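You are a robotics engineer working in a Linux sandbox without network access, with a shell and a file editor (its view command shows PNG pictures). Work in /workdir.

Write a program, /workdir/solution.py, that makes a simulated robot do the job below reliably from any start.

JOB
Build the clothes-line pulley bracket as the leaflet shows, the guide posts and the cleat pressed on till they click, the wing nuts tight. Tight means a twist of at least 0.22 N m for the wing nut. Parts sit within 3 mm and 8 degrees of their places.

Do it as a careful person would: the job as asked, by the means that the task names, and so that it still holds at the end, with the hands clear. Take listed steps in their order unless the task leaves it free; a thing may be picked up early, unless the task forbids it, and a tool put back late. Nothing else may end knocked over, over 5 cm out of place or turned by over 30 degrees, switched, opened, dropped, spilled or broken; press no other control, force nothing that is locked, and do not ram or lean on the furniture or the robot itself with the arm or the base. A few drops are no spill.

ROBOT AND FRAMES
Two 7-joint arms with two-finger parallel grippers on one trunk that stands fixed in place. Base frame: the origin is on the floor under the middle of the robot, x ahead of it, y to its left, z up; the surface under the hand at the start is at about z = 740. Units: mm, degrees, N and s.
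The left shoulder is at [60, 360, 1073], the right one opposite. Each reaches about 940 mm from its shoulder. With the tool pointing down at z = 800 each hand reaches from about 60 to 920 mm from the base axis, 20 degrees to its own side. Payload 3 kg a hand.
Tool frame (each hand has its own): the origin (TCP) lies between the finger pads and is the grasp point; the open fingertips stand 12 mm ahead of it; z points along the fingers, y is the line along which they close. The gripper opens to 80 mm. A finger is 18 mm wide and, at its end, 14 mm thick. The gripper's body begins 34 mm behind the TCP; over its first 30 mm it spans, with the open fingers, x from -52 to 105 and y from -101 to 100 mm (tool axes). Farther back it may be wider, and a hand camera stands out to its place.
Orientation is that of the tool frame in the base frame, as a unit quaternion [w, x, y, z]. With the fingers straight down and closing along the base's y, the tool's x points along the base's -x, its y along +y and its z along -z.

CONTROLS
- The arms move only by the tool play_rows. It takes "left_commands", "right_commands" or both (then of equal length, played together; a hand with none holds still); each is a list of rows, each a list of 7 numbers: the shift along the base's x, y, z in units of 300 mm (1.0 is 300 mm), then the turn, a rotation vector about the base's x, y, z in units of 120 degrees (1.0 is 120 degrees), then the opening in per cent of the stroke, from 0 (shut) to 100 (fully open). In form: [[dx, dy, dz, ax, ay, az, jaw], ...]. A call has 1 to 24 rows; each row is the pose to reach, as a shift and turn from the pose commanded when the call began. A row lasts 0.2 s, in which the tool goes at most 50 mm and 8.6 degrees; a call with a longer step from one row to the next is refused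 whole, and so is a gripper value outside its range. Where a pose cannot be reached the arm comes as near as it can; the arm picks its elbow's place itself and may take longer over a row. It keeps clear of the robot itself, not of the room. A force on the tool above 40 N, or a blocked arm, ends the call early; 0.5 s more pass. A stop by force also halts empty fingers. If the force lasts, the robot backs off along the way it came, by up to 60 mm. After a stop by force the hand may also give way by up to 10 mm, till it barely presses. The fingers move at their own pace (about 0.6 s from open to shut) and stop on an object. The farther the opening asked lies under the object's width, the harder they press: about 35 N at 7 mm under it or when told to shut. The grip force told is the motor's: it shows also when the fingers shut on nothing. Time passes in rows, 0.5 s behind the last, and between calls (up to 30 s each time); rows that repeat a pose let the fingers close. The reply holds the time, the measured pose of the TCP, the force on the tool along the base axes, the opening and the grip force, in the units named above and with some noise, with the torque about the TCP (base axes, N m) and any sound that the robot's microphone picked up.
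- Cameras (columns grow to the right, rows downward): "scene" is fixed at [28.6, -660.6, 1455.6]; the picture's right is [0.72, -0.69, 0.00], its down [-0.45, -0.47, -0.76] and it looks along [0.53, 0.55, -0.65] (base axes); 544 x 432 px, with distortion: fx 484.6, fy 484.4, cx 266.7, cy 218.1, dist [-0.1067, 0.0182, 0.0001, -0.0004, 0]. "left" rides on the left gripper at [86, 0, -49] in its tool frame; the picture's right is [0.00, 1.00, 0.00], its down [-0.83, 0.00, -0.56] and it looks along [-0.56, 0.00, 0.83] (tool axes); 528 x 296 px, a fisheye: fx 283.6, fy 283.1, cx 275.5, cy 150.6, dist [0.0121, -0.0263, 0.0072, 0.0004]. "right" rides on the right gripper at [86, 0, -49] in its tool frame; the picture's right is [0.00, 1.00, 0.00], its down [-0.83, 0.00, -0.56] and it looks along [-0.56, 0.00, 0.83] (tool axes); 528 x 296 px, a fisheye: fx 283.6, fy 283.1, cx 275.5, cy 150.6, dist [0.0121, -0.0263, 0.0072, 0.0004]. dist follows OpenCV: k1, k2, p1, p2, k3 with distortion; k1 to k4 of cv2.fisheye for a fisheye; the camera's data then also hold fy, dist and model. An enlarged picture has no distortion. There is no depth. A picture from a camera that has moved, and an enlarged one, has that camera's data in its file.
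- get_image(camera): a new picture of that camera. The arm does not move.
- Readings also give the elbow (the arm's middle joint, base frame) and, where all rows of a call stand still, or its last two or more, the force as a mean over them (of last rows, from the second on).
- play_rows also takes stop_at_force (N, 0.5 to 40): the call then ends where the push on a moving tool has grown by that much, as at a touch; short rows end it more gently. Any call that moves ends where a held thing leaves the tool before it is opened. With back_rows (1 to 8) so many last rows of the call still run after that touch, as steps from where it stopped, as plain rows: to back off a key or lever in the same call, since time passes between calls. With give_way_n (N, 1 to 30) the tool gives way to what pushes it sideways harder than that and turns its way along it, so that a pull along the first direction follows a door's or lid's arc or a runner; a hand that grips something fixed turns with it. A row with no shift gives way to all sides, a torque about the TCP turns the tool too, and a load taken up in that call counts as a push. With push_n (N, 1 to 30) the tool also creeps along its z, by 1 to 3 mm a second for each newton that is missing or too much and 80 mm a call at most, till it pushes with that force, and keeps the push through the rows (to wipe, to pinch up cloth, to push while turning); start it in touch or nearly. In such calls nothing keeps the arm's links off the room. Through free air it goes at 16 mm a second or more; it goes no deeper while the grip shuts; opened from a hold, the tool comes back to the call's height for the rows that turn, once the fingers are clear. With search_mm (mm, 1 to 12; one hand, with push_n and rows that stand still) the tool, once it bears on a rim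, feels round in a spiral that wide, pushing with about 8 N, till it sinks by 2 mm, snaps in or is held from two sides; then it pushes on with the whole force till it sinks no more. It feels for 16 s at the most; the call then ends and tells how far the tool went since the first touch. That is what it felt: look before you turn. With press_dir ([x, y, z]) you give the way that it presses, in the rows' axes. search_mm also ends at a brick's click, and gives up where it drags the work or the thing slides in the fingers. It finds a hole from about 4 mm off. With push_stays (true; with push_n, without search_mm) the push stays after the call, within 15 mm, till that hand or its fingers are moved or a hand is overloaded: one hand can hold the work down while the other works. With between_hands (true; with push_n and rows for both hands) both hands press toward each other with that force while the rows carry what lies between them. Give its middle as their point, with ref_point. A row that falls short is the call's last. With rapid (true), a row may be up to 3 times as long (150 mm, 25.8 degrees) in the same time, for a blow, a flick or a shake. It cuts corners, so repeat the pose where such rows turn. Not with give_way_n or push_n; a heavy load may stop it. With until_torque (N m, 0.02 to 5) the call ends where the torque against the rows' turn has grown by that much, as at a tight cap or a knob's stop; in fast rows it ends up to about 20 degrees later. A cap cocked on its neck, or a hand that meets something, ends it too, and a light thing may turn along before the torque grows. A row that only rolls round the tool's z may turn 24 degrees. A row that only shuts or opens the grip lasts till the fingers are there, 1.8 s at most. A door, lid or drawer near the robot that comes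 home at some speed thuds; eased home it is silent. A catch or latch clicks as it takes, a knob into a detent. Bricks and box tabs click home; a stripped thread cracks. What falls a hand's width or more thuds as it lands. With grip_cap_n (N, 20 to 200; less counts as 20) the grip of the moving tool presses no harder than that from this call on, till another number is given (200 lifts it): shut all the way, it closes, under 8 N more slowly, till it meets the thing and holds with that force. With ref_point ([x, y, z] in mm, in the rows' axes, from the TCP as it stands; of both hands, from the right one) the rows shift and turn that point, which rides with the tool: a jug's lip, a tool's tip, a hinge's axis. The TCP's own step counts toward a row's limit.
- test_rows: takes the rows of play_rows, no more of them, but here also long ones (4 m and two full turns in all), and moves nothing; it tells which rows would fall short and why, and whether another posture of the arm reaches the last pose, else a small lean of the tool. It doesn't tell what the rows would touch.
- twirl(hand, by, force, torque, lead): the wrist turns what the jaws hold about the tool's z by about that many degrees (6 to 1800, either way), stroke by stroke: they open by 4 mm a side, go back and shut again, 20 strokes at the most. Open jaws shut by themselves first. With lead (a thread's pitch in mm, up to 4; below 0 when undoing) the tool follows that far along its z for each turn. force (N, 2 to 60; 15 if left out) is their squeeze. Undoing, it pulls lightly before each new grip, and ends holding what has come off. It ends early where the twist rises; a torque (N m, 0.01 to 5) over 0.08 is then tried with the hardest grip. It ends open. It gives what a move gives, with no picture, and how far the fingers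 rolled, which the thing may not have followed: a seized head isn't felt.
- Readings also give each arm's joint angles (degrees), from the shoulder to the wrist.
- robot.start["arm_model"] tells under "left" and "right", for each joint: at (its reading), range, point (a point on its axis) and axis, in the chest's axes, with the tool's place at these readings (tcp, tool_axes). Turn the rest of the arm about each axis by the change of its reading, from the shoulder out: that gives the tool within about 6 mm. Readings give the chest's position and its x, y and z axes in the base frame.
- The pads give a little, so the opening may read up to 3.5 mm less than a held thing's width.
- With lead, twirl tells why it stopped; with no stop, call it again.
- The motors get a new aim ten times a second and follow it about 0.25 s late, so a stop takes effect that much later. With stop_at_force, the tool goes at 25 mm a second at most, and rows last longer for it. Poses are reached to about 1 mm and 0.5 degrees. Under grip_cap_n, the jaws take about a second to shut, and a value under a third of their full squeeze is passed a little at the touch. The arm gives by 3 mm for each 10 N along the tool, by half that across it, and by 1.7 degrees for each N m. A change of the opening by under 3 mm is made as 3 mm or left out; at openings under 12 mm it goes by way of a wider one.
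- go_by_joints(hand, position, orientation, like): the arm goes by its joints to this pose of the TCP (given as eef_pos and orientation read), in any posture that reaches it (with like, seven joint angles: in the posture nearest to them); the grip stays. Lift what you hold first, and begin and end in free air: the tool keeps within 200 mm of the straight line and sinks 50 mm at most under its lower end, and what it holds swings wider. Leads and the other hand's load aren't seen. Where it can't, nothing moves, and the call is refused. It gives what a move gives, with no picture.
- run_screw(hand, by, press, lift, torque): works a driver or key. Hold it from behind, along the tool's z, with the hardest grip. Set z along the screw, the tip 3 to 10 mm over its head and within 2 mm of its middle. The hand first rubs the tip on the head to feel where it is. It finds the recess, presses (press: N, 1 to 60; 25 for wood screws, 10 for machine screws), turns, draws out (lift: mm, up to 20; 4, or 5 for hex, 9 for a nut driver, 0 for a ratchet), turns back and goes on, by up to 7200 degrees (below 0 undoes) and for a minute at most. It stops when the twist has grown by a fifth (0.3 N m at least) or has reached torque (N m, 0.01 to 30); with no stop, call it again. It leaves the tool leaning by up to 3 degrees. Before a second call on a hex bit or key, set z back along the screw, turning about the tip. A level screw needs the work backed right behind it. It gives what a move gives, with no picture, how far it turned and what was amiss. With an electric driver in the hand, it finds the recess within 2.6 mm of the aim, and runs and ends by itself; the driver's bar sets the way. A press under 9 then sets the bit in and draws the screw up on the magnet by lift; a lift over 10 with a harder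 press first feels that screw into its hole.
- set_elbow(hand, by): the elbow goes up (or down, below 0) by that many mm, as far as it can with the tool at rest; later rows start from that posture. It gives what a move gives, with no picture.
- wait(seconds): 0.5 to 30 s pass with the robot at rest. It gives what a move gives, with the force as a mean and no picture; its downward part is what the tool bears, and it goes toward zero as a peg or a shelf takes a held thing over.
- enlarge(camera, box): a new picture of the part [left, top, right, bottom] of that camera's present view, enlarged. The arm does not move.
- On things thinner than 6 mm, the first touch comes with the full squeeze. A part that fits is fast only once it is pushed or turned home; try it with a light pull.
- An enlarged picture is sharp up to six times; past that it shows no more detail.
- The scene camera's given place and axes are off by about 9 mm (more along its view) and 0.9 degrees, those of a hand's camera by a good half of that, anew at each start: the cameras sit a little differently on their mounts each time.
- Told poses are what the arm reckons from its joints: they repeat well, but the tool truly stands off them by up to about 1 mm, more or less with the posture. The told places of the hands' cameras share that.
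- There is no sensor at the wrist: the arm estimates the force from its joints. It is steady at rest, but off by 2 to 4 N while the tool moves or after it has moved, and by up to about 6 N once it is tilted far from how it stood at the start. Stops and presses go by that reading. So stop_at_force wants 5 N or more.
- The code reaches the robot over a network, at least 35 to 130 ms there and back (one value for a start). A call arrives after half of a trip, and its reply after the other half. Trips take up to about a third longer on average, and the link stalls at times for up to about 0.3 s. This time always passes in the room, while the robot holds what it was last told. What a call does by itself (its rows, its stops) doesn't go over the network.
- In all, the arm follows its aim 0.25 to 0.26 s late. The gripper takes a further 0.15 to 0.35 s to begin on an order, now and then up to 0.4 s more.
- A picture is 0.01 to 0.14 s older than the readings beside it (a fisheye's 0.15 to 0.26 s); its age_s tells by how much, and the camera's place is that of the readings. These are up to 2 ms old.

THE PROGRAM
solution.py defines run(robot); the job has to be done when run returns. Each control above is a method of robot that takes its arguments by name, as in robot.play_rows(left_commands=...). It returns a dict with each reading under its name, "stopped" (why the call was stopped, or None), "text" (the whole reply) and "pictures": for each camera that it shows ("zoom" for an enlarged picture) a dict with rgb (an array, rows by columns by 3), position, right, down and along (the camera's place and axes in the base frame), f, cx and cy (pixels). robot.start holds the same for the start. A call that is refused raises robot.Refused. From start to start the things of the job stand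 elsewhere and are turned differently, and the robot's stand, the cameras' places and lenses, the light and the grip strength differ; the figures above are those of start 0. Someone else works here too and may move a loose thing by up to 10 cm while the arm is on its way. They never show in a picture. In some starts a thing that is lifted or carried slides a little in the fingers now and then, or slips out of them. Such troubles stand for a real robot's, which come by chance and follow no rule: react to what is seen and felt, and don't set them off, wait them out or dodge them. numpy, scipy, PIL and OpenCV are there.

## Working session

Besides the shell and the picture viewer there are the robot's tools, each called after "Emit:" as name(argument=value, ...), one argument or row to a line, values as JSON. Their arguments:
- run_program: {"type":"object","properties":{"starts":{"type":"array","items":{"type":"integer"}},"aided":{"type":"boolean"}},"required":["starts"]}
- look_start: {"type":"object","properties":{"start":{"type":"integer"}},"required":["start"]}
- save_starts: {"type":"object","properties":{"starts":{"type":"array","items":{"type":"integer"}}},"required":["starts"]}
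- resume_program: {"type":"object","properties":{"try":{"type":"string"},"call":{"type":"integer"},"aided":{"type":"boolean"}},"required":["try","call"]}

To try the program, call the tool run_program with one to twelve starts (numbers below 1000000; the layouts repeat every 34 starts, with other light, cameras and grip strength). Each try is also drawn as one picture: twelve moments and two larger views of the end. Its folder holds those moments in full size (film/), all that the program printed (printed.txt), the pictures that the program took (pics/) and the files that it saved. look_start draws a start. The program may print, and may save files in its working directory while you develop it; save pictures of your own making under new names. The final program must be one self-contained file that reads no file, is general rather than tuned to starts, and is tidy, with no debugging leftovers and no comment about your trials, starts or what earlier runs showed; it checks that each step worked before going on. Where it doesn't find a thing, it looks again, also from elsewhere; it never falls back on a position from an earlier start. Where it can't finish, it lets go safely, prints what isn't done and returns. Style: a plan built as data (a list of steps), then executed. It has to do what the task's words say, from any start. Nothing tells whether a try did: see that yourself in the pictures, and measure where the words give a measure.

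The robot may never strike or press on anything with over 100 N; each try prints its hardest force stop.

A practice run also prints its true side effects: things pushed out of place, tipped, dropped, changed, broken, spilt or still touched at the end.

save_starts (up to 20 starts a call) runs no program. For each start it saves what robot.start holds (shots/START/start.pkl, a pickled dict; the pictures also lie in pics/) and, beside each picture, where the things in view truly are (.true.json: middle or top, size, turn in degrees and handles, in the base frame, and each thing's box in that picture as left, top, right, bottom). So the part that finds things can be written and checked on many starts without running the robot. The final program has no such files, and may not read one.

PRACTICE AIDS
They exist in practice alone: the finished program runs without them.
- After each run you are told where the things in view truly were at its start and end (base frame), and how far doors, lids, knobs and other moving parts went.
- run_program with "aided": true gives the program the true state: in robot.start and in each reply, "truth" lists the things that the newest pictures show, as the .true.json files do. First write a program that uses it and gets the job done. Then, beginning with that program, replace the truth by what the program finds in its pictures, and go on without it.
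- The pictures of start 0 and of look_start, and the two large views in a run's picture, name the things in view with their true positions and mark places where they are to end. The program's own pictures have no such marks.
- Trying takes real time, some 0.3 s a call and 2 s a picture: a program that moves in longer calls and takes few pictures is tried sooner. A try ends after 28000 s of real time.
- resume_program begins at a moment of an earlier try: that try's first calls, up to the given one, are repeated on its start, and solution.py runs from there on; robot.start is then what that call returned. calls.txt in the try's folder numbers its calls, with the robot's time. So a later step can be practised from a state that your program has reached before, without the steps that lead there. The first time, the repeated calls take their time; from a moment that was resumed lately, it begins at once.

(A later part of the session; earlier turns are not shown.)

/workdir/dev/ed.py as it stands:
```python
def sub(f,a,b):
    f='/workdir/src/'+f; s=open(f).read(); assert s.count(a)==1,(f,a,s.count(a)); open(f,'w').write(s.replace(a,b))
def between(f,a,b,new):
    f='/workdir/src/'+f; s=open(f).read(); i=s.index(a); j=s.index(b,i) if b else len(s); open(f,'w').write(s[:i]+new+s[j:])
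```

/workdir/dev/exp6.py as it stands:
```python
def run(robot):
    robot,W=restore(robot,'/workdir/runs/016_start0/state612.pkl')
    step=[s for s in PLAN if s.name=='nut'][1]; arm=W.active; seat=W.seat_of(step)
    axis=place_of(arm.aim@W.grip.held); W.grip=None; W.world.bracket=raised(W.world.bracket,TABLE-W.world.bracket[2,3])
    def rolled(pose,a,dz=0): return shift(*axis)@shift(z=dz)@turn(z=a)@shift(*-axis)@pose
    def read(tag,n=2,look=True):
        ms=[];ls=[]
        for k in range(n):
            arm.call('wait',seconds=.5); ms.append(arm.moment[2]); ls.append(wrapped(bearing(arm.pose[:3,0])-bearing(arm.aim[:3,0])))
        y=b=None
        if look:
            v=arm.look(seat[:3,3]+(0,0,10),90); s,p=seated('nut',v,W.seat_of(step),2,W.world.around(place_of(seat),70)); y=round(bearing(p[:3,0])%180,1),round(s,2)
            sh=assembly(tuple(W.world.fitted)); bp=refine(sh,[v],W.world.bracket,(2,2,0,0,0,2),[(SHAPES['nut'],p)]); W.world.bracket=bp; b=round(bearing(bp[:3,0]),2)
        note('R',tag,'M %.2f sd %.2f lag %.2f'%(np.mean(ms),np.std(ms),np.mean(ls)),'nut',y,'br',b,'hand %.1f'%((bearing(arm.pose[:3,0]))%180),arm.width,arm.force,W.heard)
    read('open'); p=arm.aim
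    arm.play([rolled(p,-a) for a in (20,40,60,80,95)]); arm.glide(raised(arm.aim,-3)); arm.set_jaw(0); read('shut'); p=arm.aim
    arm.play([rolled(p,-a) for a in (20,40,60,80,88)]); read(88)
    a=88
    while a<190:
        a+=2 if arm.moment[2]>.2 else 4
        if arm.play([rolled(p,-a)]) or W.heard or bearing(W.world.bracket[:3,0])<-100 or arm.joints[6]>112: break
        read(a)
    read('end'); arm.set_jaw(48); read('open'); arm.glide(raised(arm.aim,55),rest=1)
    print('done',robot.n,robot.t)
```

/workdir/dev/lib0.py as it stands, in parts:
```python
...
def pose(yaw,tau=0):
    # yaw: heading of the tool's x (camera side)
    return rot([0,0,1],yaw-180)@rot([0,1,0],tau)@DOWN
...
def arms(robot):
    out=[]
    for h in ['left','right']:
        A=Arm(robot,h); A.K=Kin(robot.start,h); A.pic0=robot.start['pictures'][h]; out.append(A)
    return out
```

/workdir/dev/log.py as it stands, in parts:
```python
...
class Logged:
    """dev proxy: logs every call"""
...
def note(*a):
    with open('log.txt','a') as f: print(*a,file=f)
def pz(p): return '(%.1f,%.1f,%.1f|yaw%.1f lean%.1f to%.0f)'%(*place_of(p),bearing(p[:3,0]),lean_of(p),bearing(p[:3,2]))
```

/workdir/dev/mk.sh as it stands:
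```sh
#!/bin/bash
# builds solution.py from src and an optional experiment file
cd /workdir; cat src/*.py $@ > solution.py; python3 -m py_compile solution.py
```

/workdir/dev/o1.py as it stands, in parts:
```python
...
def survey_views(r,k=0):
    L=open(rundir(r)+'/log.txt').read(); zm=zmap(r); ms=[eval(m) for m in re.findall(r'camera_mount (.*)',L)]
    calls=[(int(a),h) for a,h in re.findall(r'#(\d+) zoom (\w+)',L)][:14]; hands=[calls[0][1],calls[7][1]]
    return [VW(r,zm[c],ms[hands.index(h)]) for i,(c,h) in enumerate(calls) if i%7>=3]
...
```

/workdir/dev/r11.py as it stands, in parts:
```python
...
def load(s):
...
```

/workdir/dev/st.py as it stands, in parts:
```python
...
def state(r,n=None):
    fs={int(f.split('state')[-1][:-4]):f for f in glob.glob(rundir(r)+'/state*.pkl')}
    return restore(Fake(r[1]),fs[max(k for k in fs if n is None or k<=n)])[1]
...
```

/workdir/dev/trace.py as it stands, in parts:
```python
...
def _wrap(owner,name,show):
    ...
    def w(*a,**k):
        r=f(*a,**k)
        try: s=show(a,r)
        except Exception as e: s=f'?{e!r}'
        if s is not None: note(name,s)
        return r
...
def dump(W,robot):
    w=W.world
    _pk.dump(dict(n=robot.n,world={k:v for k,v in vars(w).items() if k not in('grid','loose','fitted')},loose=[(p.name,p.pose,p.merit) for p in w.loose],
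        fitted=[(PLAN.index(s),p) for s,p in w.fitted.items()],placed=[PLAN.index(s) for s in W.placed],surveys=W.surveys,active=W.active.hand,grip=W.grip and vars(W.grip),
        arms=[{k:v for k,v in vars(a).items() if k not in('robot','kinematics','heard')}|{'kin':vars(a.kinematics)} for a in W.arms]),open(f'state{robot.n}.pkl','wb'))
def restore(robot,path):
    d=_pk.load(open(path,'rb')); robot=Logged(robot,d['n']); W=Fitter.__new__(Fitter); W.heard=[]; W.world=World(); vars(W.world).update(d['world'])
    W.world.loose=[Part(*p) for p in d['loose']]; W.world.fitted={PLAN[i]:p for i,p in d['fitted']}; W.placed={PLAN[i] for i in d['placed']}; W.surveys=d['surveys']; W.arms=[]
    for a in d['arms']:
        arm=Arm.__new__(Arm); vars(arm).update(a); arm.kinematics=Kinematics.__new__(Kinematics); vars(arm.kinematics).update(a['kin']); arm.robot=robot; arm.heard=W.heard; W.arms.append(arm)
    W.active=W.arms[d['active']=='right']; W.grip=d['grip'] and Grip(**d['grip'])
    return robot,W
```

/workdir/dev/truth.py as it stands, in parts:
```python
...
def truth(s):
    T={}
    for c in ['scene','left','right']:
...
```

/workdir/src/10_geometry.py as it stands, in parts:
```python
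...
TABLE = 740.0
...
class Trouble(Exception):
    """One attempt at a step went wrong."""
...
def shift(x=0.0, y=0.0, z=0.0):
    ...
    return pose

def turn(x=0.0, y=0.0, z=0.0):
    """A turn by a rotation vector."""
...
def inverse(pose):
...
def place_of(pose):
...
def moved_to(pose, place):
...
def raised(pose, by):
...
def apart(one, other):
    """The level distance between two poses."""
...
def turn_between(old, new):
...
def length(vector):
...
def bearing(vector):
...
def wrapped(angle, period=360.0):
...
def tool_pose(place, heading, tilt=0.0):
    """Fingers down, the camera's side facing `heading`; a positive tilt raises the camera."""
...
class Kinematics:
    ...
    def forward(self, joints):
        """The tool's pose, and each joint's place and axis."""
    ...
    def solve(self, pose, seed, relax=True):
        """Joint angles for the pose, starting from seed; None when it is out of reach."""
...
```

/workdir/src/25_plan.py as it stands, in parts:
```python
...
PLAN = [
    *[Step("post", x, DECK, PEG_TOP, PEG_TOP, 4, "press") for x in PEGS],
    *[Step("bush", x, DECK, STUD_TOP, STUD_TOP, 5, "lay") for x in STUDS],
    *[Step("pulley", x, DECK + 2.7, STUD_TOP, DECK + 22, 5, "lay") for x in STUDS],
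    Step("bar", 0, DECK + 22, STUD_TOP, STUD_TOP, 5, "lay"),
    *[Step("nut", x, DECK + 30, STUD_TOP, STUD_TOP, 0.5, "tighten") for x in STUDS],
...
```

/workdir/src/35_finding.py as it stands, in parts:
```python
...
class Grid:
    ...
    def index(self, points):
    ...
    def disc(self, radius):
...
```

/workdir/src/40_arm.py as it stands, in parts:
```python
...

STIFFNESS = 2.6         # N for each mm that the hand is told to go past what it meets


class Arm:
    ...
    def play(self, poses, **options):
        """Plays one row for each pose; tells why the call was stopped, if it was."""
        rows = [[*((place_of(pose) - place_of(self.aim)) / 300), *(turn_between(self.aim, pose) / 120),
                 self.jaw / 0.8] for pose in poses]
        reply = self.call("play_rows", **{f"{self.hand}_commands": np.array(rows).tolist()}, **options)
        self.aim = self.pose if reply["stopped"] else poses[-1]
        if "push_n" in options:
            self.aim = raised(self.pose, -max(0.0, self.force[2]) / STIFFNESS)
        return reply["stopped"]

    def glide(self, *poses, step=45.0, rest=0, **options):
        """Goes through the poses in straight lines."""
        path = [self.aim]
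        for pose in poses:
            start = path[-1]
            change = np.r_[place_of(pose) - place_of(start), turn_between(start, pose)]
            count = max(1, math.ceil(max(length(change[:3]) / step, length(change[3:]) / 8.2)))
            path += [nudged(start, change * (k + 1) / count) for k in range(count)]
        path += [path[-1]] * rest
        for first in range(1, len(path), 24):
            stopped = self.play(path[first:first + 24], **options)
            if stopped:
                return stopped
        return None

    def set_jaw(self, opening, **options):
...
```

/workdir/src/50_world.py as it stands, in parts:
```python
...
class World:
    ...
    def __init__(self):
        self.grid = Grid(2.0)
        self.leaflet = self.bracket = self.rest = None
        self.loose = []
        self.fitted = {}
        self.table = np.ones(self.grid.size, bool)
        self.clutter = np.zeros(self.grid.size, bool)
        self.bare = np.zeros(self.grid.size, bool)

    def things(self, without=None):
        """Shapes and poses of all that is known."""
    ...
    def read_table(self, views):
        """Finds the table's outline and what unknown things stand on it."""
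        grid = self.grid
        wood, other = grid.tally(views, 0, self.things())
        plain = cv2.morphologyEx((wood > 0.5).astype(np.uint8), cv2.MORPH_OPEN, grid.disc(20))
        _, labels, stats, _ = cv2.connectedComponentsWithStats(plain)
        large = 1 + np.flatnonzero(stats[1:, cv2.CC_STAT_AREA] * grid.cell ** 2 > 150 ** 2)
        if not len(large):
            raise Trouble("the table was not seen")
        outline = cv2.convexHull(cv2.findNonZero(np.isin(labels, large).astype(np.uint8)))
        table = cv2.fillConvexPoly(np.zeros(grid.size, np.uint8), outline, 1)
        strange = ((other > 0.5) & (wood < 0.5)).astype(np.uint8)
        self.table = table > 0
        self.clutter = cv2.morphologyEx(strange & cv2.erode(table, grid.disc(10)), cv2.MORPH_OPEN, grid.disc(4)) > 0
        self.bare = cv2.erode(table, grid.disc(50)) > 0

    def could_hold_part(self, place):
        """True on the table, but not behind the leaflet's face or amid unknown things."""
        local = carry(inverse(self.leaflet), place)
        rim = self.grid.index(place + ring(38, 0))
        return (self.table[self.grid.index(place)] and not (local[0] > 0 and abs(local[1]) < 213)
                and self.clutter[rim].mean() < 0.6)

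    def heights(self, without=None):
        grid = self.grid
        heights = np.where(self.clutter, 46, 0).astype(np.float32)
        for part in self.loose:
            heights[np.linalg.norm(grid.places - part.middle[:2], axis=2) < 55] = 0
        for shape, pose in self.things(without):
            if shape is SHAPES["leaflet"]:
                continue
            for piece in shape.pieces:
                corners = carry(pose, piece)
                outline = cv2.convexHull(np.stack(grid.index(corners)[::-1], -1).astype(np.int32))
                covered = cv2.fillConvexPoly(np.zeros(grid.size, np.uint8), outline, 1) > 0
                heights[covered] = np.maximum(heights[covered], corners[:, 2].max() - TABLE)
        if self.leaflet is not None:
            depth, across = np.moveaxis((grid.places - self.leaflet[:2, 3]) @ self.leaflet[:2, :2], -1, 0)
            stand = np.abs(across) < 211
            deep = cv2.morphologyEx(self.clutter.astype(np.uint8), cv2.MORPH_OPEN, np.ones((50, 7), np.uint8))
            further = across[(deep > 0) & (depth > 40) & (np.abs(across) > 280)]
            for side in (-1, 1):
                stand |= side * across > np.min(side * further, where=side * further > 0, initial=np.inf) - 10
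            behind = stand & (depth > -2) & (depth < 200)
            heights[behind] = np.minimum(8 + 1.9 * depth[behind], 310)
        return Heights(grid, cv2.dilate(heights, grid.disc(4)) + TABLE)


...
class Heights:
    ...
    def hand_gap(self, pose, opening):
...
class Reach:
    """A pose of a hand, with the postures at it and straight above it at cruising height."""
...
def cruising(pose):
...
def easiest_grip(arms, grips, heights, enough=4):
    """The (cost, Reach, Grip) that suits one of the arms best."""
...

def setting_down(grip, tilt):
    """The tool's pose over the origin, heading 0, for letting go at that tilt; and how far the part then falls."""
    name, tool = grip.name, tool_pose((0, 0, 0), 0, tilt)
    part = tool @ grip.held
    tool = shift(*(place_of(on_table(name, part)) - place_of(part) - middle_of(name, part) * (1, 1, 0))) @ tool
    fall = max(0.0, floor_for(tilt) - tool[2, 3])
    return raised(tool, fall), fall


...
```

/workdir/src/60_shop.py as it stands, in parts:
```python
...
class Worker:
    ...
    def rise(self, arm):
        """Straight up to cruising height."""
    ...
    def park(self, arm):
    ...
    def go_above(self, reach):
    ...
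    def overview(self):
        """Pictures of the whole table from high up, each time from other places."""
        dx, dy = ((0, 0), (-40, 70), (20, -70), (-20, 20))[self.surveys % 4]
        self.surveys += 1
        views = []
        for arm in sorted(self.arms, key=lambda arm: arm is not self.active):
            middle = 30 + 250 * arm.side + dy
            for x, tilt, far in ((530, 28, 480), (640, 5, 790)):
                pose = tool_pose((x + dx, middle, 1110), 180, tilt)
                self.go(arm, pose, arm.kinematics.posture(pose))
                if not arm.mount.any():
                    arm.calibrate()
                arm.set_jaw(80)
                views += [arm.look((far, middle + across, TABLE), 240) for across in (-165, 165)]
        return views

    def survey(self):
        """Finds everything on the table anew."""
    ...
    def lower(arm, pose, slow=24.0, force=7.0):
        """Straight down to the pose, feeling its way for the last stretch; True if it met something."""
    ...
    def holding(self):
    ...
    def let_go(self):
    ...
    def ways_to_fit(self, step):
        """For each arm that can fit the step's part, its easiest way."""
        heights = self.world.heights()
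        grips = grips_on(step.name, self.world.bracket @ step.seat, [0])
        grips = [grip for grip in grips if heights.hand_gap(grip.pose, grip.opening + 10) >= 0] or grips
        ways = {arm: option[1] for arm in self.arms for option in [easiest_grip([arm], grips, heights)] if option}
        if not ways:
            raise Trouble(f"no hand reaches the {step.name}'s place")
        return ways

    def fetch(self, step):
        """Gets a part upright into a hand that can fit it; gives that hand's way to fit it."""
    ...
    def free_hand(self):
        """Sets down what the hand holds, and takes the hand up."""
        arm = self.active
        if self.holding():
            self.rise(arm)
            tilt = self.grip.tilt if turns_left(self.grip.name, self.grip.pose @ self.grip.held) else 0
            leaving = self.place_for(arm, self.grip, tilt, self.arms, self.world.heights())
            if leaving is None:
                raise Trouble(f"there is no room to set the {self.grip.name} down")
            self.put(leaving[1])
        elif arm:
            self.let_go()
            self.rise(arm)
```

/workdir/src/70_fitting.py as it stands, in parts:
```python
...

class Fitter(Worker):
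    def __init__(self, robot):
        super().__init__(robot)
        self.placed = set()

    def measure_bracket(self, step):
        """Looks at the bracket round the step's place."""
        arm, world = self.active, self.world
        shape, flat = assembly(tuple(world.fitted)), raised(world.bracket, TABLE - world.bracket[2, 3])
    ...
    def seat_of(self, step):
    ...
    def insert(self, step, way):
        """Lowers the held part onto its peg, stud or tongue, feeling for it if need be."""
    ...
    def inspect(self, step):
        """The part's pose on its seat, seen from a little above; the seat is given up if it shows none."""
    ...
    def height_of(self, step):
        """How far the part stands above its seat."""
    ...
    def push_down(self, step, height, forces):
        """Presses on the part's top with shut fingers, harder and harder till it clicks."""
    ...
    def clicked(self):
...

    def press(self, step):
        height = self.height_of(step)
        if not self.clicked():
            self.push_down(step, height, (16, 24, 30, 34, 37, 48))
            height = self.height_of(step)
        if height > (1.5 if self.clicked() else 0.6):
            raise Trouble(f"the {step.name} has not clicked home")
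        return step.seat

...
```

Emit:
resume_program(
  try="016_start0",
  call=612,
)

```text
start 0: the program ran to its end; ended at 1033 s after 142 calls; force stops 0; side effects: none; picture: runs/018_start0/film.png
truly, at the start (base frame, mm): pulley bracket arm middle [492.0, -14.0, 771.0], turned -93.0 degrees; keeper bar middle [619.0, 44.0, 758.0], turned -106.0 degrees; flanged bush middle [405.0, -185.0, 751.0], turned -95.0 degrees; line pulley middle [723.0, 162.0, 748.0], turned 140.0 degrees; flanged bush middle [624.0, -189.0, 751.0], turned -86.0 degrees; line pulley middle [337.0, 192.0, 748.0], turned 87.0 degrees; flanged bush middle [797.0, -433.0, 751.0], turned -66.0 degrees; line pulley middle [653.0, 336.0, 748.0], turned -107.0 degrees; flanged bush middle [391.0, -375.0, 751.0], turned -71.0 degrees; line pulley middle [873.0, 294.0, 748.0], turned 84.0 degrees; wing nut middle [663.0, -358.0, 748.0], turned 154.0 degrees; wing nut middle [665.0, -151.0, 748.0], turned -180.0 degrees; wing nut middle [712.0, -240.0, 748.0], turned 169.0 degrees; wing nut middle [527.0, -379.0, 748.0], turned 92.0 degrees; guide post middle [459.0, 269.0, 747.0], turned -34.0 degrees; guide post middle [768.0, 360.0, 747.0], turned 127.0 degrees
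truly, at the end (base frame, mm): pulley bracket arm middle [489.0, -13.0, 771.0], turned -102.0 degrees; keeper bar middle [489.0, -15.0, 786.0], turned -102.0 degrees; line pulley middle [497.0, 26.0, 771.0], turned 79.0 degrees; line pulley middle [514.0, 103.0, 771.0], turned 94.0 degrees; line pulley middle [481.0, -53.0, 771.0], turned -176.0 degrees; flanged bush middle [481.0, -53.0, 771.0], turned -62.0 degrees; line pulley middle [465.0, -132.0, 771.0], turned -104.0 degrees; wing nut middle [663.0, -358.0, 748.0], turned 154.0 degrees; wing nut middle [497.0, 25.0, 800.0], turned -142.0 degrees; wing nut middle [712.0, -240.0, 748.0], turned 169.0 degrees; wing nut middle [527.0, -379.0, 748.0], turned 92.0 degrees; guide post middle [505.0, 64.0, 771.0], turned -9.0 degrees; guide post middle [489.0, -14.0, 771.0], turned -104.0 degrees; guide post middle [473.0, -93.0, 771.0], turned -146.0 degrees; line cleat middle [857.0, -287.0, 747.0], turned 25.0 degrees; wooden bar rest middle [618.0, 44.0, 747.0], turned -106.0 degrees
done 754 1033.2
```

```bash
cd /workdir/dev; grep '^R' ../runs/018_start0/log.txt | cut -c1-150
```

```text
R open M -0.04 sd 0.01 lag 0.01 nut (1.1, 0.73) br -93.07 hand 98.0 48.3 [-0.6  0.   2. ] []
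R shut M -0.11 sd 0.00 lag 0.07 nut (176.2, 0.6) br -92.95 hand 3.1 15.6 [ 1.1 -1.6  3.1] []
R 88 M 0.02 sd 0.06 lag 0.41 nut (88.0, 0.69) br -92.98 hand 95.4 15.6 [ 0.3 -1.1  2.1] []
R 92 M 0.18 sd 0.02 lag 0.11 nut (166.2, 0.73) br -92.95 hand 91.1 15.6 [-0.3  0.   1.2] []
R 94 M 0.18 sd 0.03 lag 0.25 nut (169.3, 0.67) br -92.92 hand 89.2 15.6 [ 0.8 -0.9  0.3] []
R 96 M 0.15 sd 0.00 lag 0.22 nut (86.9, 0.81) br -92.88 hand 87.2 15.6 [ 0.3 -0.3  0.4] []
R 100 M 0.20 sd 0.00 lag 0.13 nut (146.8, 0.65) br -92.84 hand 83.1 15.6 [ 0.3 -0.1  0.1] []
R 104 M 0.05 sd 0.01 lag 0.51 nut (149.2, 0.67) br -92.83 hand 79.4 15.6 [ 0.5 -0.4  0.4] []
R 108 M 0.11 sd 0.03 lag 0.28 nut (150.0, 0.76) br -92.78 hand 75.3 15.6 [ 0.8 -0.5  0.4] []
R 112 M 0.18 sd 0.07 lag 0.51 nut (76.8, 0.78) br -92.75 hand 71.4 15.6 [-0.4  0.8  1.9] []
R 116 M 0.01 sd 0.01 lag 0.55 nut (76.6, 0.79) br -92.69 hand 67.6 15.9 [-0.5 -0.2  1.4] []
R 120 M 0.10 sd 0.03 lag 0.40 nut (76.6, 0.8) br -92.73 hand 63.3 15.9 [ 0.6 -0.1  1. ] []
R 124 M 0.14 sd 0.02 lag 0.39 nut (76.3, 0.82) br -92.64 hand 59.3 15.9 [ 0.2 -0.2  1.4] []
R 128 M 0.14 sd 0.02 lag 0.16 nut (76.3, 0.84) br -92.72 hand 55.2 15.9 [-1.4  0.8  3.5] []
R 132 M -0.05 sd 0.02 lag 0.11 nut (76.5, 0.82) br -92.72 hand 51.1 15.9 [ 1.4 -1.   0. ] []
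R 136 M -0.07 sd 0.00 lag 0.37 nut (149.7, 0.81) br -92.76 hand 47.4 15.6 [-0.4 -1.5  0.4] []
R 140 M 0.12 sd 0.00 lag 0.56 nut (119.0, 0.8) br -92.82 hand 43.6 15.9 [-0.4 -1.3  0.3] []
R 144 M 0.34 sd 0.01 lag 0.66 nut (117.4, 0.78) br -92.83 hand 39.6 15.9 [-1.6 -0.5  0.7] []
R 146 M 0.24 sd 0.07 lag 0.48 nut (69.5, 0.79) br -93.03 hand 37.4 15.9 [-2.1 -2.5  0.3] []
R 150 M 0.21 sd 0.04 lag 0.86 nut (136.9, 0.78) br -93.19 hand 33.8 15.9 [ 0.2 -0.7  0. ] []
R 154 M 0.41 sd 0.08 lag 0.71 nut (91.3, 0.74) br -93.24 hand 29.7 15.9 [-1.  -0.1  0.4] []
R 156 M 0.48 sd 0.05 lag 0.75 nut (90.3, 0.74) br -93.36 hand 27.8 15.9 [-0.4 -0.6 -0.1] []
R 158 M 0.38 sd 0.06 lag 0.69 nut (59.2, 0.73) br -93.4 hand 25.7 15.9 [-0.2 -0.3 -0.5] []
R 160 M 0.35 sd 0.08 lag 0.69 nut (58.5, 0.78) br -93.57 hand 23.7 15.9 [-1.2 -1.  -1.3] []
R 162 M 0.33 sd 0.04 lag 0.71 nut (56.3, 0.77) br -94.33 hand 21.7 15.9 [-2.5  0.1  0.7] []
R 164 M 0.54 sd 0.03 lag 0.84 nut (115.0, 0.77) br -94.5 hand 19.8 15.9 [-1.1 -1.2 -0.3] []
R 166 M 0.47 sd 0.07 lag 0.87 nut (107.9, 0.74) br -94.87 hand 17.8 15.9 [-1.1 -0.8 -0.2] []
R 168 M 0.43 sd 0.01 lag 0.91 nut (105.8, 0.74) br -95.15 hand 15.9 15.9 [-1.3 -1.2  0.3] []
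R 170 M 0.42 sd 0.06 lag 0.93 nut (125.2, 0.75) br -96.33 hand 13.9 15.9 [-0.3 -0.7  0.6] []
R 172 M 0.41 sd 0.05 lag 0.97 nut (76.4, 0.82) br -96.96 hand 11.9 15.9 [-1.8  0.1  0.7] []
R 174 M 0.28 sd 0.01 lag 0.62 nut (72.0, 0.78) br -98.7 hand 9.6 15.9 [-2.9 -0.7  1.8] []
R 176 M 0.46 sd 0.11 lag 0.83 nut (42.4, 0.83) br -99.41 hand 7.8 15.9 [-3.   0.3  2.2] []
R 178 M 0.37 sd 0.02 lag 1.00 nut (40.7, 0.81) br -100.42 hand 6.0 15.9 [-0.5 -0.6  0.8] []
R end M 0.30 sd 0.13 lag 0.93 nut (38.4, 0.89) br -101.93 hand 3.9 15.9 [-1.3 -0.2  2.3] []
R open M -0.08 sd 0.00 lag 0.30 nut (37.8, 0.9) br -101.91 hand 3.3 47.7 [-0.1 -0.6  1.8] []
```

```bash
cd /workdir/dev; python3 - <<'E'
s=open('exp6.py').read()
a=s.index("    read('open'); p=arm.aim"); b=s.index("    read('end')")
s=s[:a]+'''    p=arm.aim
    arm.play([rolled(p,a) for a in (20,40,52)]); arm.glide(raised(arm.aim,-3)); arm.set_jaw(0); arm.glide(raised(arm.aim,-2.5)); read('shut',1,False); p=arm.aim
    arm.play([rolled(p,-a) for a in (20,40,60,70)]); read(70,1,False)
    a=70
    while a<220:
        a+=4
        if arm.play([rolled(p,-a)]) or W.heard or bearing(W.world.bracket[:3,0])<-100 or arm.joints[6]>112: break
        read(a,1,a%16==2); note('R   ',arm.joints,arm.pose[2,3])
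'''+s[b:]
open('exp6.py','w').write(s)
E
bash mk.sh dev/log.py dev/trace.py dev/exp6.py
```

```text
(no output)
```

Emit:
resume_program(
  try="016_start0",
  call=612,
)

```text
start 0: the program ran to its end; ended at 996 s after 100 calls; force stops 0; side effects: none; picture: runs/019_start0/film.png
truly, at the start (base frame, mm): pulley bracket arm middle [492.0, -14.0, 771.0], turned -93.0 degrees; keeper bar middle [619.0, 44.0, 758.0], turned -106.0 degrees; flanged bush middle [405.0, -185.0, 751.0], turned -95.0 degrees; line pulley middle [723.0, 162.0, 748.0], turned 140.0 degrees; flanged bush middle [624.0, -189.0, 751.0], turned -86.0 degrees; line pulley middle [337.0, 192.0, 748.0], turned 87.0 degrees; flanged bush middle [797.0, -433.0, 751.0], turned -66.0 degrees; line pulley middle [653.0, 336.0, 748.0], turned -107.0 degrees; flanged bush middle [391.0, -375.0, 751.0], turned -71.0 degrees; line pulley middle [873.0, 294.0, 748.0], turned 84.0 degrees; wing nut middle [663.0, -358.0, 748.0], turned 154.0 degrees; wing nut middle [665.0, -151.0, 748.0], turned -180.0 degrees; wing nut middle [712.0, -240.0, 748.0], turned 169.0 degrees; wing nut middle [527.0, -379.0, 748.0], turned 92.0 degrees; guide post middle [459.0, 269.0, 747.0], turned -34.0 degrees; guide post middle [768.0, 360.0, 747.0], turned 127.0 degrees
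truly, at the end (base frame, mm): pulley bracket arm middle [458.0, 23.0, 771.0], turned -179.0 degrees; keeper bar middle [456.0, 23.0, 786.0], turned -179.0 degrees; line pulley middle [497.0, 24.0, 771.0], turned 10.0 degrees; line pulley middle [577.0, 26.0, 771.0], turned 16.0 degrees; line pulley middle [417.0, 21.0, 771.0], turned 108.0 degrees; flanged bush middle [417.0, 22.0, 771.0], turned -139.0 degrees; line pulley middle [336.0, 19.0, 771.0], turned 180.0 degrees; wing nut middle [663.0, -358.0, 748.0], turned 154.0 degrees; wing nut middle [497.0, 24.0, 800.0], turned 120.0 degrees; wing nut middle [712.0, -240.0, 748.0], turned 169.0 degrees; wing nut middle [527.0, -379.0, 748.0], turned 92.0 degrees; guide post middle [537.0, 25.0, 771.0], turned -86.0 degrees; guide post middle [457.0, 23.0, 771.0], turned 179.0 degrees; guide post middle [377.0, 21.0, 771.0], turned 137.0 degrees; line cleat middle [857.0, -287.0, 747.0], turned 25.0 degrees; wooden bar rest middle [674.0, -18.0, 747.0], turned -135.0 degrees
done 712 996.0
```

```bash
cd /workdir/dev; grep '^R [0-9a-z]' ../runs/019_start0/log.txt | sed 's/sd 0.00//; s/nut None br None//' | cut -c1-150;  grep '^R   ' ../runs/019_start0/log.txt | sed -n '1p;$p'
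```

```text
R shut M -0.08  lag -23.00  hand 127.0 15.9 [-1.8  1.5  5.4] []
R 70 M 0.10  lag -22.53  hand 57.5 15.9 [-2.9  0.6  6. ] []
R 74 M 0.16  lag -22.43  hand 53.6 15.9 [-1.5  1.6  5.8] []
R 78 M 0.22  lag -22.33  hand 49.7 15.9 [-1.6  1.8  6.1] []
R 82 M 0.31  lag -22.12 nut (74.9, 0.75) br -93.54 hand 45.9 15.9 [-0.9  0.8  7.3] []
R 86 M 0.28  lag -22.18  hand 41.8 15.9 [-3.8  3.   6.1] []
R 90 M 0.46  lag -22.10  hand 37.9 16.2 [-0.9  0.9  7. ] []
R 94 M 0.57  lag -21.94  hand 34.1 16.2 [2.  1.4 7. ] []
R 98 M 0.37  lag -21.64 nut (64.8, 0.84) br -93.67 hand 30.4 16.5 [1.7 1.3 7.1] []
R 102 M 0.44  lag -21.67  hand 26.3 16.2 [1.9 2.6 6.9] []
R 106 M 0.45  lag -21.87  hand 22.1 16.5 [0.5 0.5 7.8] []
R 110 M 0.48  lag -21.72  hand 18.3 16.5 [-0.5  0.9  7.8] []
R 114 M 0.55  lag -21.77 nut (49.9, 0.84) br -93.88 hand 14.3 16.5 [-0.4  0.6  6.5] []
R 118 M 0.57  lag -21.58  hand 10.4 16.5 [0.3 1.3 5.7] []
R 122 M 0.70  lag -21.25  hand 6.8 16.5 [0.2 1.  6.2] []
R 126 M 0.67  lag -21.27  hand 2.8 16.5 [-0.8  0.7  6.1] []
R 130 M 0.69  lag -21.63 nut (34.5, 0.81) br -95.83 hand 178.4 16.5 [-2.6  0.7  5.9] []
R 134 M 0.62  lag -21.75  hand 174.3 16.2 [-0.1  0.4  5.8] []
R 138 M 0.53  lag -21.54  hand 170.5 16.2 [-1.4  0.4  7.1] []
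R 142 M 0.81  lag -21.57  hand 166.4 15.9 [1.3 1.6 6.7] []
R 146 M 0.70  lag -21.85 nut (71.0, 0.7) br -95.11 hand 162.2 15.9 [0.7 0.5 5. ] []
R 150 M 0.68  lag -21.92  hand 158.1 15.9 [ 1.1 -0.6  3.7] []
R 154 M 0.53  lag -21.90  hand 154.1 15.9 [-1.  -0.4  4.1] []
R 158 M 0.37  lag -21.93  hand 150.1 15.9 [-1.3 -1.   4.5] []
R 162 M 0.43  lag -21.85 nut (174.5, 0.64) br -95.12 hand 146.2 15.9 [-1.6 -1.4  4.3] []
R 166 M 0.41  lag -22.09  hand 141.9 15.9 [-2.5 -0.9  5.9] []
R 170 M 0.61  lag -21.96  hand 138.1 15.9 [1.4 0.4 4.5] []
R 174 M 0.65  lag -21.82  hand 134.2 15.9 [2.7 0.4 4.7] []
R 178 M 0.47  lag -21.72 nut (173.7, 0.6) br -96.11 hand 130.3 15.9 [-1.4  1.5  5.6] []
R 182 M 0.48  lag -22.12  hand 125.9 15.9 [ 0.6 -0.6  5.4] []
R 186 M 0.50  lag -21.76  hand 122.3 15.9 [-1.7  0.4  4.8] []
R 190 M 0.55  lag -21.87  hand 118.2 15.9 [-0.6 -1.7  4.4] []
R 194 M 0.40  lag -22.10 nut (2.3, 0.68) br -95.12 hand 113.9 15.9 [-4.3 -1.   5.7] []
R 198 M 0.44  lag -21.66  hand 110.4 15.9 [-1.  -0.6  4.6] []
R 202 M 0.48  lag -21.76  hand 106.3 15.9 [-1.8 -0.8  4.9] []
R 206 M 0.47  lag -22.00  hand 102.0 15.9 [-2.3  1.6  4.3] []
R 210 M 0.48  lag -21.91 nut (140.5, 0.72) br -94.69 hand 98.1 15.9 [-1.4  0.   4.8] []
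R 214 M 0.62  lag -21.81  hand 94.2 15.9 [-2.8  1.4  5.6] []
R 218 M 0.65  lag -21.70  hand 90.3 15.9 [-2.  -2.1  4.8] []
R 222 M 0.59  lag -21.83  hand 86.2 15.9 [-2.5 -0.2  6.6] []
R end M 0.50 sd 0.01 lag -21.95 nut (119.7, 0.87) br -95.18 hand 86.0 15.9 [ 0.6 -0.7  5. ] []
R open M 0.01 sd 0.01 lag -22.97 nut (119.9, 0.89) br -96.02 hand 85.1 48.0 [-0.6 -1.1  1.7] []
R    [109.7  80.3 -77.8 119.5  87.5  74.9  45.1] 803.8
R    [ 109.1   77.7  -76.5  119.8   85.9   72.4 -102.4] 803.5
```

```bash
cd /workdir/dev; grep '#613\|#614' ../runs/019_start0/log.txt | cut -c1-600; grep -ho 'stopped in[^#]*\|left hand[^#]*short[^#]*' ../runs/*/log.txt | sed 's/[0-9.]\+/N/g' | cut -c1-140 | sort | uniq -c | sort -rn | head; cat truth.py | head -30; ls ../shots | wc -l; python3 -c "
import json; d=json.load(open('/workdir/shots/0/pics/000_scene.true.json')) if 0 else None
import glob; print(glob.glob('/workdir/shots/0/*'),glob.glob('/workdir/shots/0/pics/*'))"
```

```text
   #613 902.0 l play3  p=[497.0, 21.4, 808.0] F=[-0.7, -0.5, 0.5] M=-0.18 w=48.3 g=0.0  left hand out of reach, approached as far as the arm can: row 2 (row 2: joint 7 at its end (1 is at the shoulder); short by 0.0 mm and 11.0 degrees) stops so far: 1, the hardest at 40 N
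   #614 902.8 l play1  p=[496.8, 22.6, 804.3] F=[0.0, 0.6, 1.2] M=-0.03 w=48.3 g=0.1  stops so far: 1, the hardest at 40 N
     28 stopped in row N (left hand): the force on the tool changed by as much as was asked; the commanded pose now lies on the row's line, as far a
     15 stopped in row N (right hand): the force on the tool changed by as much as was asked; the commanded pose now lies on the row's line, as far 
      1 stopped in row N (right hand): the held thing left the tool; the commanded pose is now the measured one 
      1 stopped in row N (right hand): it sank and bears again, or is held from two sides; the commanded pose is now the measured one the right tool
      1 stopped in row N (left hand): the torque grew by the amount asked; the commanded pose is now the measured one stops so far: N, the hardest a
      1 stopped in row N (left hand): the held thing left the tool; the commanded pose is now the measured one stops so far: N, the hardest at N N
      1 stopped in row N (left hand): the force on the tool passed its limit at N N (the readings are from after the stop); the commanded pose is no
      1 left hand out of reach, approached as far as the arm can: row N (row N: joint N at its end (N is at the shoulder); short by N mm and N degre
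import json,glob,pickle
def truth(s):
    T={}
    for c in ['scene','left','right']:
        d=json.load(open(f'/workdir/shots/{s}/pics/000_{c}.true.json'))
        for t in d['things']:
            T[(t['name'],tuple(t['centre']))]=t
    return sorted(T.values(),key=lambda t:t['name'])
if __name__=='__main__':
    for s in range(34):
        d=pickle.load(open(f'/workdir/shots/{s}/start.pkl','rb'))
        print(s,d['left_eef_pos'],d['right_eef_pos'],d['chest position'], d['pictures']['scene']['position'])
        T=truth(s)
        names=sorted(set(t['name'] for t in T))
        for n in names:
            L=[t for t in T if t['name']==n]
            print('   ',n,L[0]['size'],' '.join('(%d,%d,%d|%d,%d)'%(*t['centre'],t['yaw'],t['tilt']) for t in L))
34
['/workdir/shots/0/start.pkl', '/workdir/shots/0/pics'] ['/workdir/shots/0/pics/000_scene.png', '/workdir/shots/0/pics/000_left.json', '/workdir/shots/0/pics/000_left.png', '/workdir/shots/0/pics/000_scene.json', '/workdir/shots/0/pics/000_scene.true.json', '/workdir/shots/0/pics/000_right.true.json', '/workdir/shots/0/pics/000_right.png', '/workdir/shots/0/pics/000_left.true.json', '/workdir/shots/0/pics/000_right.json']
```

```bash
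cd /workdir/dev; cat > e1.py <<'E'
from ed import *
# second stand
sub('50_world.py','''        self.bare = np.zeros(self.grid.size, bool)
''','''        self.bare = np.zeros(self.grid.size, bool)
        self.next_stands = {-1: math.inf, 1: math.inf}
''')
sub('50_world.py','''        self.bare = cv2.erode(table, grid.disc(50)) > 0
''','''        self.bare = cv2.erode(table, grid.disc(50)) > 0
        self.read_stands(wood > 0.5)

    def from_leaflet(self):
        """For each cell, how far it lies behind the leaflet's foot and how far to its side."""
        return np.moveaxis((self.grid.places - self.leaflet[:2, 3]) @ self.leaflet[:2, :2], -1, 0)

    def read_stands(self, wood):
        """Finds where other stands begin, in line with the leaflet: there is wood before them and none behind."""
        depth, across = self.from_leaflet()
        lanes = np.floor(across / 20)
        before, behind = (set(lanes[wood & (depth > near) & (depth < far)]) for near, far in ((-35, -8), (25, 110)))
        taken = before - behind
        for border in (20 * lane for lane in taken if lane - 1 in taken and abs(lane) > 15):
            side = int(np.sign(border))
            self.next_stands[side] = min(self.next_stands[side], abs(border) - 45)
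''')
between('50_world.py','''            depth, across = np.moveaxis((grid.places''','''            behind = stand''','''            depth, across = self.from_leaflet()
            stand = (np.abs(across) < 211) | (across > self.next_stands[1]) | (-across > self.next_stands[-1])
''')
sub('60_shop.py','middle = 30 + 250 * arm.side + dy','middle = 275 * arm.side + dy')
# short rows, rolling
sub('40_arm.py','''        self.aim = self.pose if reply["stopped"] else poses[-1]
        if "push_n" in options:
            self.aim = raised(self.pose, -max(0.0, self.force[2]) / STIFFNESS)
        return reply["stopped"]
''','''        stopped = bool(reply["stopped"]) or "out of reach" in reply["text"]
        self.aim = self.pose if stopped else poses[-1]
        if "push_n" in options:
            self.aim = raised(self.pose, -max(0.0, self.force[2]) / STIFFNESS)
        return stopped
''')
sub('40_arm.py','tells why the call was stopped, if it was.','True if the call ended early.')
sub('40_arm.py','''        for first in range(1, len(path), 24):
            stopped = self.play(path[first:first + 24], **options)
            if stopped:
                return stopped
        return None
''','''        return any(self.play(path[first:first + 24], **options) for first in range(1, len(path), 24))

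    def roll(self, angle, lift=0.0, axis=None, **options):
        """Lifts the hand a little and then rolls it about an upright axis, by default through the TCP."""
        start, about = raised(self.aim, lift), shift(*(place_of(self.aim) if axis is None else axis))
        angles = np.linspace(0, angle, 1 + math.ceil(abs(angle) / 22.5))[0 if lift or not angle else 1:]
        return self.play([about @ turn(z=part) @ inverse(about) @ start for part in angles], **options)

    def twist(self):
        """The torque against a clockwise roll, from the reading and from how far the wrist gives."""
        return (self.moment[2] + turn_between(self.aim, self.pose)[2] / TWIST_GIVE) / 2
''')
sub('40_arm.py','''past what it meets
''','''past what it meets
TWIST_GIVE = 1.7        # degrees for each N m
''')
between('60_shop.py','''        grips = [grip for grip in grips if heights.hand_gap(grip.pose, grip.opening + 10)''','''        if not ways:''','''        grips = [grip for grip in grips if heights.hand_gap(grip.pose, grip.opening + 10) >= 0] or grips
        ways = {arm: option[1] for arm in self.arms for option in [easiest_grip([arm], grips, heights)] if option}
        if step.finish == "tighten":
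            ways = {arm: way for arm in ways for way in [stroke_start(ways[arm], heights)] if way}
''')
sub('50_world.py','''def setting_down(''','''def stroke_start(reach, heights):
    """The same place with the wrist wound up for a clockwise stroke; None if the hand has no room to roll."""
    for wound in (60, 45, 75):
        pose = moved_to(turn(z=wound - reach.joints[6]) @ reach.pose, place_of(reach.pose))
        if all(heights.hand_gap(pose @ turn(z=angle), 52) >= 0 for angle in range(-10, 230, 15)):
            joints = np.r_[reach.joints[:6], wound]
            joints = reach.arm.kinematics.solve(pose, joints, relax=False)
            above = None if joints is None else reach.arm.kinematics.solve(cruising(pose), joints, relax=False)
            if above is not None:
                return Reach(reach.arm, pose, joints, above)
    return None


def setting_down(''')
between('70_fitting.py','    def press(self, step):',None,'''    def press(self, step, way):
        height = self.height_of(step)
        if not self.clicked():
            self.push_down(step, height, (16, 24, 30, 34, 37, 48))
            height = self.height_of(step)
        if height > (1.5 if self.clicked() else 0.6):
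            raise Trouble(f"the {step.name} has not clicked home")
        return step.seat

    def lay(self, step, way):
        height = self.height_of(step)
        if height > 2:
            raise Trouble(f"the {step.name} has not gone down")
        return step.seat

    # -------- wing nuts

    def straddle(self, step, way, nut):
        """Brings the open fingers down beside the hub, their edges just behind the wings; gives the room to roll."""
        arm = way.arm
        if arm is not self.active or apart(arm.aim, way.pose) > 15:
            self.go_above(way)
        wound = bearing(way.pose[:3, 0])
        back = (wound + 10 - bearing(nut[:3, 0]) + WING_LEAD) % 180 - 10
        arm.set_jaw(NUT_OPENING)
        arm.roll(-back - wrapped(bearing(arm.aim[:3, 0]) - wound + 90) + 90)
        pose = tool_pose(place_of(self.seat_of(step)) + (0, 0, 17), wound - back)
        if self.lower(arm, pose, slow=27) and arm.pose[2, 3] > pose[2, 3] + 2:
            raise Trouble("the fingers met something over the nut")
        return 180 - back

    def grip_hub(self, arm):
        """Shuts on the hub and bears down on it, which keeps the bracket from turning along."""
        arm.set_jaw(0)
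        if not 13 < arm.width < 21:
            arm.set_jaw(NUT_OPENING)
            raise Trouble("the fingers did not get the nut's hub")
        arm.roll(0, lift=-BEAR_DOWN)

    def run_down(self, arm, room, strokes):
        """Quick strokes while the nut runs free; False if one of them met a twist."""
        for stroke in range(strokes):
            if stroke:
                arm.roll(180, lift=BEAR_DOWN)
            self.grip_hub(arm)
            stopped = arm.roll(-180 if stroke else -min(room, 180), until_torque=0.42)
            arm.set_jaw(NUT_OPENING)
            if stopped:
                return False
        return True

    def snug(self, arm, room):
        """One stroke in small steps, summing the twist above 0.2 N m as readings scatter; True once it is tight."""
        self.grip_hub(arm)
        twists, surplus, tight = [0.0], 0.0, False
        while room > (-45 if surplus else 0) and not tight:
            angle = 4 if surplus or twists[-1] > 0.15 else 11
            room -= angle
            if arm.roll(-angle):
                break
            twists.append(arm.twist())
            surplus = max(0.0, surplus + angle * (twists[-1] - 0.2))
            tight = surplus > 3.5 or min(twists[-2:]) > 0.5
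        arm.set_jaw(NUT_OPENING)
        return tight

    def tighten(self, step, way):
        arm, free, tight = way.arm, True, False
        for _ in range(14):
            nut = self.inspect(step)
            height = nut[2, 3] - self.seat_of(step)[2, 3]
            if tight and height > 1.5:
                raise Trouble("the nut has jammed on its way down")
            if tight:
                return step.seat @ turn(z=bearing(nut[:3, 0]) - bearing(self.world.bracket[:3, 0]))
            room = self.straddle(step, way, nut)
            strokes = min(5, math.floor(((height - 0.9) / PITCH * 360 - room) / 180) + 1)
            if free and strokes > 0:
                free = self.run_down(arm, room, strokes)
            else:
                free, tight = True, self.snug(arm, room)
            arm.glide(raised(arm.aim, 50), rest=1)
        raise Trouble("the nut does not get tight")

    def do(self, step):
        if step in self.placed:
            way = min(self.ways_to_fit(step).values(), key=lambda way: way.strain)
            self.go_above(way)
        else:
            way = self.fetch(step)
            self.heard.clear()
            self.insert(step, way)
            self.placed.add(step)
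            if step.finish == "tighten" and self.holding():
                way.arm.roll(-180, lift=-1.5, axis=place_of(way.arm.pose @ self.grip.held), until_torque=0.42)
            self.let_go()
            way.arm.glide(raised(way.arm.aim, 55), rest=1)
        self.world.fitted[step] = getattr(self, step.finish)(step, way)
''')
sub('70_fitting.py','''class Fitter(Worker):''','''PITCH = 1.25            # of the studs' thread
WING_LEAD = 25.0        # degrees by which the wings stand off the pads' faces when the hub is gripped
NUT_OPENING = 50.0      # clears the wings
BEAR_DOWN = 3.0         # mm, for about 7 N


class Fitter(Worker):''')
open('/workdir/src/80_run.py','w').write('''

# ---------------------------------------------------------------- carrying out the plan

ATTEMPTS = 6


def carry_out(fitter, step):
    """Tries the step till it is seen to be done, looking over the whole table anew after each mishap."""
    for attempt in range(ATTEMPTS):
        try:
            if attempt or fitter.world.bracket is None:
                fitter.free_hand()
                fitter.survey()
            fitter.do(step)
            return True
        except Trouble as trouble:
            print(f"{step.name} at {step.x:.0f} mm: {trouble}")
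    return False


def run(robot):
    fitter = Fitter(robot)
    done = all(carry_out(fitter, step) for step in PLAN)
    fitter.stand_clear()
    undone = [f"{step.name} at {step.x:.0f} mm" for step in PLAN if step not in fitter.world.fitted]
    print("The pulley bracket is built." if done else "Not done: " + ", ".join(undone))
''')
sub('60_shop.py','''        elif arm:
            self.let_go()
            self.rise(arm)
''','''        elif arm:
            self.let_go()
            self.rise(arm)

    def stand_clear(self):
        """Leaves the hands empty and away from the work."""
        for action in (self.free_hand, self.free_hand, lambda: self.park(self.active or self.arms[0])):
            try:
                action()
            except Trouble as trouble:
                print(f"While clearing away: {trouble}")
''')
E
python3 e1.py; cat >> trace.py <<'E'
_wrap(Arm,'twist',lambda a,r:f'{r:.2f}')
_wrap(Fitter,'straddle',lambda a,r:f'room {r:.0f} j={a[0].active.joints.round()}')
_wrap(Fitter,'snug',lambda a,r:r)
_wrap(Fitter,'run_down',lambda a,r:f'{a[3]} {r}')
_do=Fitter.do
def _traced(W,step):
    robot=W.arms[0].robot; note('STEP',step.name,step.x,'call',robot.n,'t',robot.t); dump(W,robot)
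    try: _do(W,step)
    except Trouble as e: note('TROUBLE',robot.n,e); raise
Fitter.do=_traced
_run=run
def run(robot):
    robot=Logged(robot); _run(robot); print(robot.n,robot.t)
E
cat > exp6.py <<'E'

def run(robot):
    robot,W=restore(robot,'/workdir/runs/012_start0/state474.pkl')
    print(all(carry_out(W,s) for s in PLAN if s not in W.world.fitted)); W.stand_clear()
    print('done',robot.n,robot.t)
E
bash mk.sh dev/log.py dev/trace.py dev/exp6.py
cat > t4.py <<'E'
from st import *
from o1 import survey_views
for s in (0,3,12,15):
    W=state((12,s),20); W.world.read_table(survey_views((12,s))); print(s,W.world.next_stands,pz(W.world.leaflet))
    for step in PLAN[12:16]:
        print('  ',step.x,{a.hand:(w.joints.round().tolist(),round(w.strain)) for a,w in W.ways_to_fit(step).items()})
E
sed -i 's/^_src=.*/_src=open("\/workdir\/dev\/trace.py").read(); exec("import pickle as _pk\\n"+_src[_src.index("def dump"):_src.index("_wrap(Arm")])/' st.py; python3 t4.py
```

```text
Traceback (most recent call last):
  File "/workdir/dev/t4.py", line 4, in <module>
    W=state((12,s),20); W.world.read_table(survey_views((12,s))); print(s,W.world.next_stands,pz(W.world.leaflet))
  File "/workdir/dev/st.py", line 10, in state
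    return restore(Fake(r[1]),fs[max(k for k in fs if n is None or k<=n)])[1]
                                 ~~~^^^^^^^^^^^^^^^^^^^^^^^^^^^^^^^^^^^^
ValueError: max() iterable argument is empty
```

```bash
cd /workdir/dev; sed -i 's/(12,s),20)/(12,s),40)/' t4.py; python3 t4.py
```

```text
0 {-1: np.float64(555.0), 1: inf} (784.0,-13.1,740.0|yaw0.5 lean0.0 to0)
   -120.0 {'left': ([32.0, 21.0, -1.0, 136.0, 1.0, 23.0, 60.0], 1), 'right': ([46.0, 37.0, 0.0, 107.0, -0.0, 36.0, 37.0], 0)}
   -40.0 {'left': ([40.0, 26.0, -2.0, 127.0, 2.0, 27.0, 60.0], 1), 'right': ([38.0, 30.0, 3.0, 120.0, -3.0, 30.0, 29.0], 2)}
   40.0 {'left': ([47.0, 32.0, -3.0, 117.0, 3.0, 32.0, 60.0], 2), 'right': ([29.0, 24.0, 6.0, 131.0, -6.0, 25.0, 20.0], 4)}
   120.0 {'left': ([53.0, 39.0, -4.0, 103.0, 4.0, 38.0, 60.0], 2), 'right': ([17.0, 19.0, 9.0, 140.0, -9.0, 21.0, 7.0], 7)}
3 {-1: np.float64(595.0), 1: inf} (784.0,118.7,740.0|yaw-0.2 lean0.0 to0)
   -120.0 {'left': ([43.0, 25.0, -3.0, 128.0, 3.0, 26.0, 60.0], 2), 'right': ([35.0, 28.0, 6.0, 123.0, -6.0, 29.0, 19.0], 5)}
   -40.0 {'left': ([35.0, 20.0, -2.0, 138.0, 2.0, 22.0, 60.0], 2), 'right': ([44.0, 35.0, 4.0, 111.0, -4.0, 34.0, 29.0], 2)}
   40.0 {'left': ([25.0, 16.0, -1.0, 146.0, 1.0, 18.0, 60.0], 5), 'right': ([52.0, 43.0, 1.0, 96.0, -1.0, 41.0, 36.0], 1)}
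   120.0 {'left': ([15.0, 12.0, -1.0, 152.0, 1.0, 15.0, 60.0], 13), 'right': ([58.0, 53.0, -1.0, 76.0, 1.0, 51.0, 43.0], 1)}
12 {-1: np.float64(555.0), 1: inf} (842.6,-19.6,740.0|yaw0.7 lean0.0 to0)
   -120.0 {'left': ([28.0, 32.0, -1.0, 115.0, 1.0, 32.0, 60.0], 1), 'right': ([37.0, 46.0, 3.0, 90.0, -4.0, 44.0, 28.0], 2)}
   -40.0 {'left': ([35.0, 37.0, -1.0, 107.0, 2.0, 36.0, 60.0], 1), 'right': ([29.0, 38.0, 6.0, 105.0, -6.0, 37.0, 20.0], 4)}
   40.0 {'left': ([41.0, 43.0, -2.0, 95.0, 2.0, 42.0, 60.0], 1), 'right': ([19.0, 32.0, 9.0, 116.0, -9.0, 32.0, 10.0], 6)}
   120.0 {'left': ([47.0, 51.0, -2.0, 80.0, 3.0, 49.0, 60.0], 2), 'right': ([9.0, 28.0, 12.0, 125.0, -12.0, 29.0, -1.0], 9)}
15 {-1: np.float64(555.0), 1: inf} (791.1,22.7,740.0|yaw-2.4 lean0.0 to0)
   -120.0 {'left': ([53.0, 23.0, -2.0, 132.0, 2.0, 25.0, 60.0], 2), 'right': ([48.0, 16.0, -4.0, 145.0, 3.0, 19.0, 47.0], 5)}
   -40.0 {'left': ([45.0, 19.0, -1.0, 141.0, 1.0, 21.0, 60.0], 1), 'right': ([55.0, 24.0, -6.0, 132.0, 6.0, 25.0, 53.0], 5)}
   40.0 {'left': ([35.0, 15.0, -1.0, 147.0, 1.0, 18.0, 60.0], 6), 'right': ([53.0, 32.0, -1.0, 117.0, 1.0, 32.0, 71.0], 1)}
   120.0 {'left': ([24.0, 13.0, -0.0, 152.0, 0.0, 16.0, 60.0], 12), 'right': ([57.0, 41.0, -2.0, 98.0, 2.0, 40.0, 76.0], 1)}
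```

```bash
cd /workdir/dev; cat > e1.py <<'E'
from ed import *
between('50_world.py','    for wound in (60, 45, 75):','def setting_down(','''    kinematics = reach.arm.kinematics
    sense = np.sign(kinematics.forward(reach.joints)[2][6, 2])
    for past_middle in (105, 90, 120):
        wound = (kinematics.low[6] + kinematics.high[6]) / 2 + sense * past_middle
        pose = reach.pose @ turn(z=sense * (reach.joints[6] - wound))
        if all(heights.hand_gap(pose @ turn(z=angle), 52) >= 0 for angle in range(-10, 230, 15)):
            return Reach(reach.arm, pose, np.r_[reach.joints[:6], wound], np.r_[reach.above[:6], wound])
    return None


''')
E
python3 e1.py; cat > t4.py <<'E'
from st import *
from truth import truth
W=state((12,0),474); w=W.world; w.clutter[:]=False; w.loose=[]; w.rest=None
for s in range(34):
    T={t['name']:t for t in truth(s)}; b=T['pulley bracket arm']; l=T['pulley bracket leaflet']
    w.leaflet=shift(*l['centre'][:2],TABLE)@turn(z=l['yaw']+90)@shift(-97); out=[]
    w.bracket=shift(*b['centre'][:2],TABLE)@turn(z=b['yaw'])
    for step in PLAN[12:17]:
        try: ways=W.ways_to_fit(step)
        except Trouble: ways={}
        for a,x in ways.items():
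            p=a.kinematics.forward(x.joints)[0]; assert length(turn_between(p,x.pose))<.5 and apart(p,x.pose)<1.5,(turn_between(p,x.pose),apart(p,x.pose))
        out.append(''.join(f'{a.hand[0]}{x.strain:.0f}' for a,x in ways.items()) or 'NONE')
    print(s,b['centre'][:2],b['yaw'],round(w.leaflet[0,3]),out)
E
python3 t4.py
```

```text
Traceback (most recent call last):
  File "/workdir/dev/t4.py", line 5, in <module>
    T={t['name']:t for t in truth(s)}; b=T['pulley bracket arm']; l=T['pulley bracket leaflet']
                                                                    ~^^^^^^^^^^^^^^^^^^^^^^^^^^
KeyError: 'pulley bracket leaflet'
```

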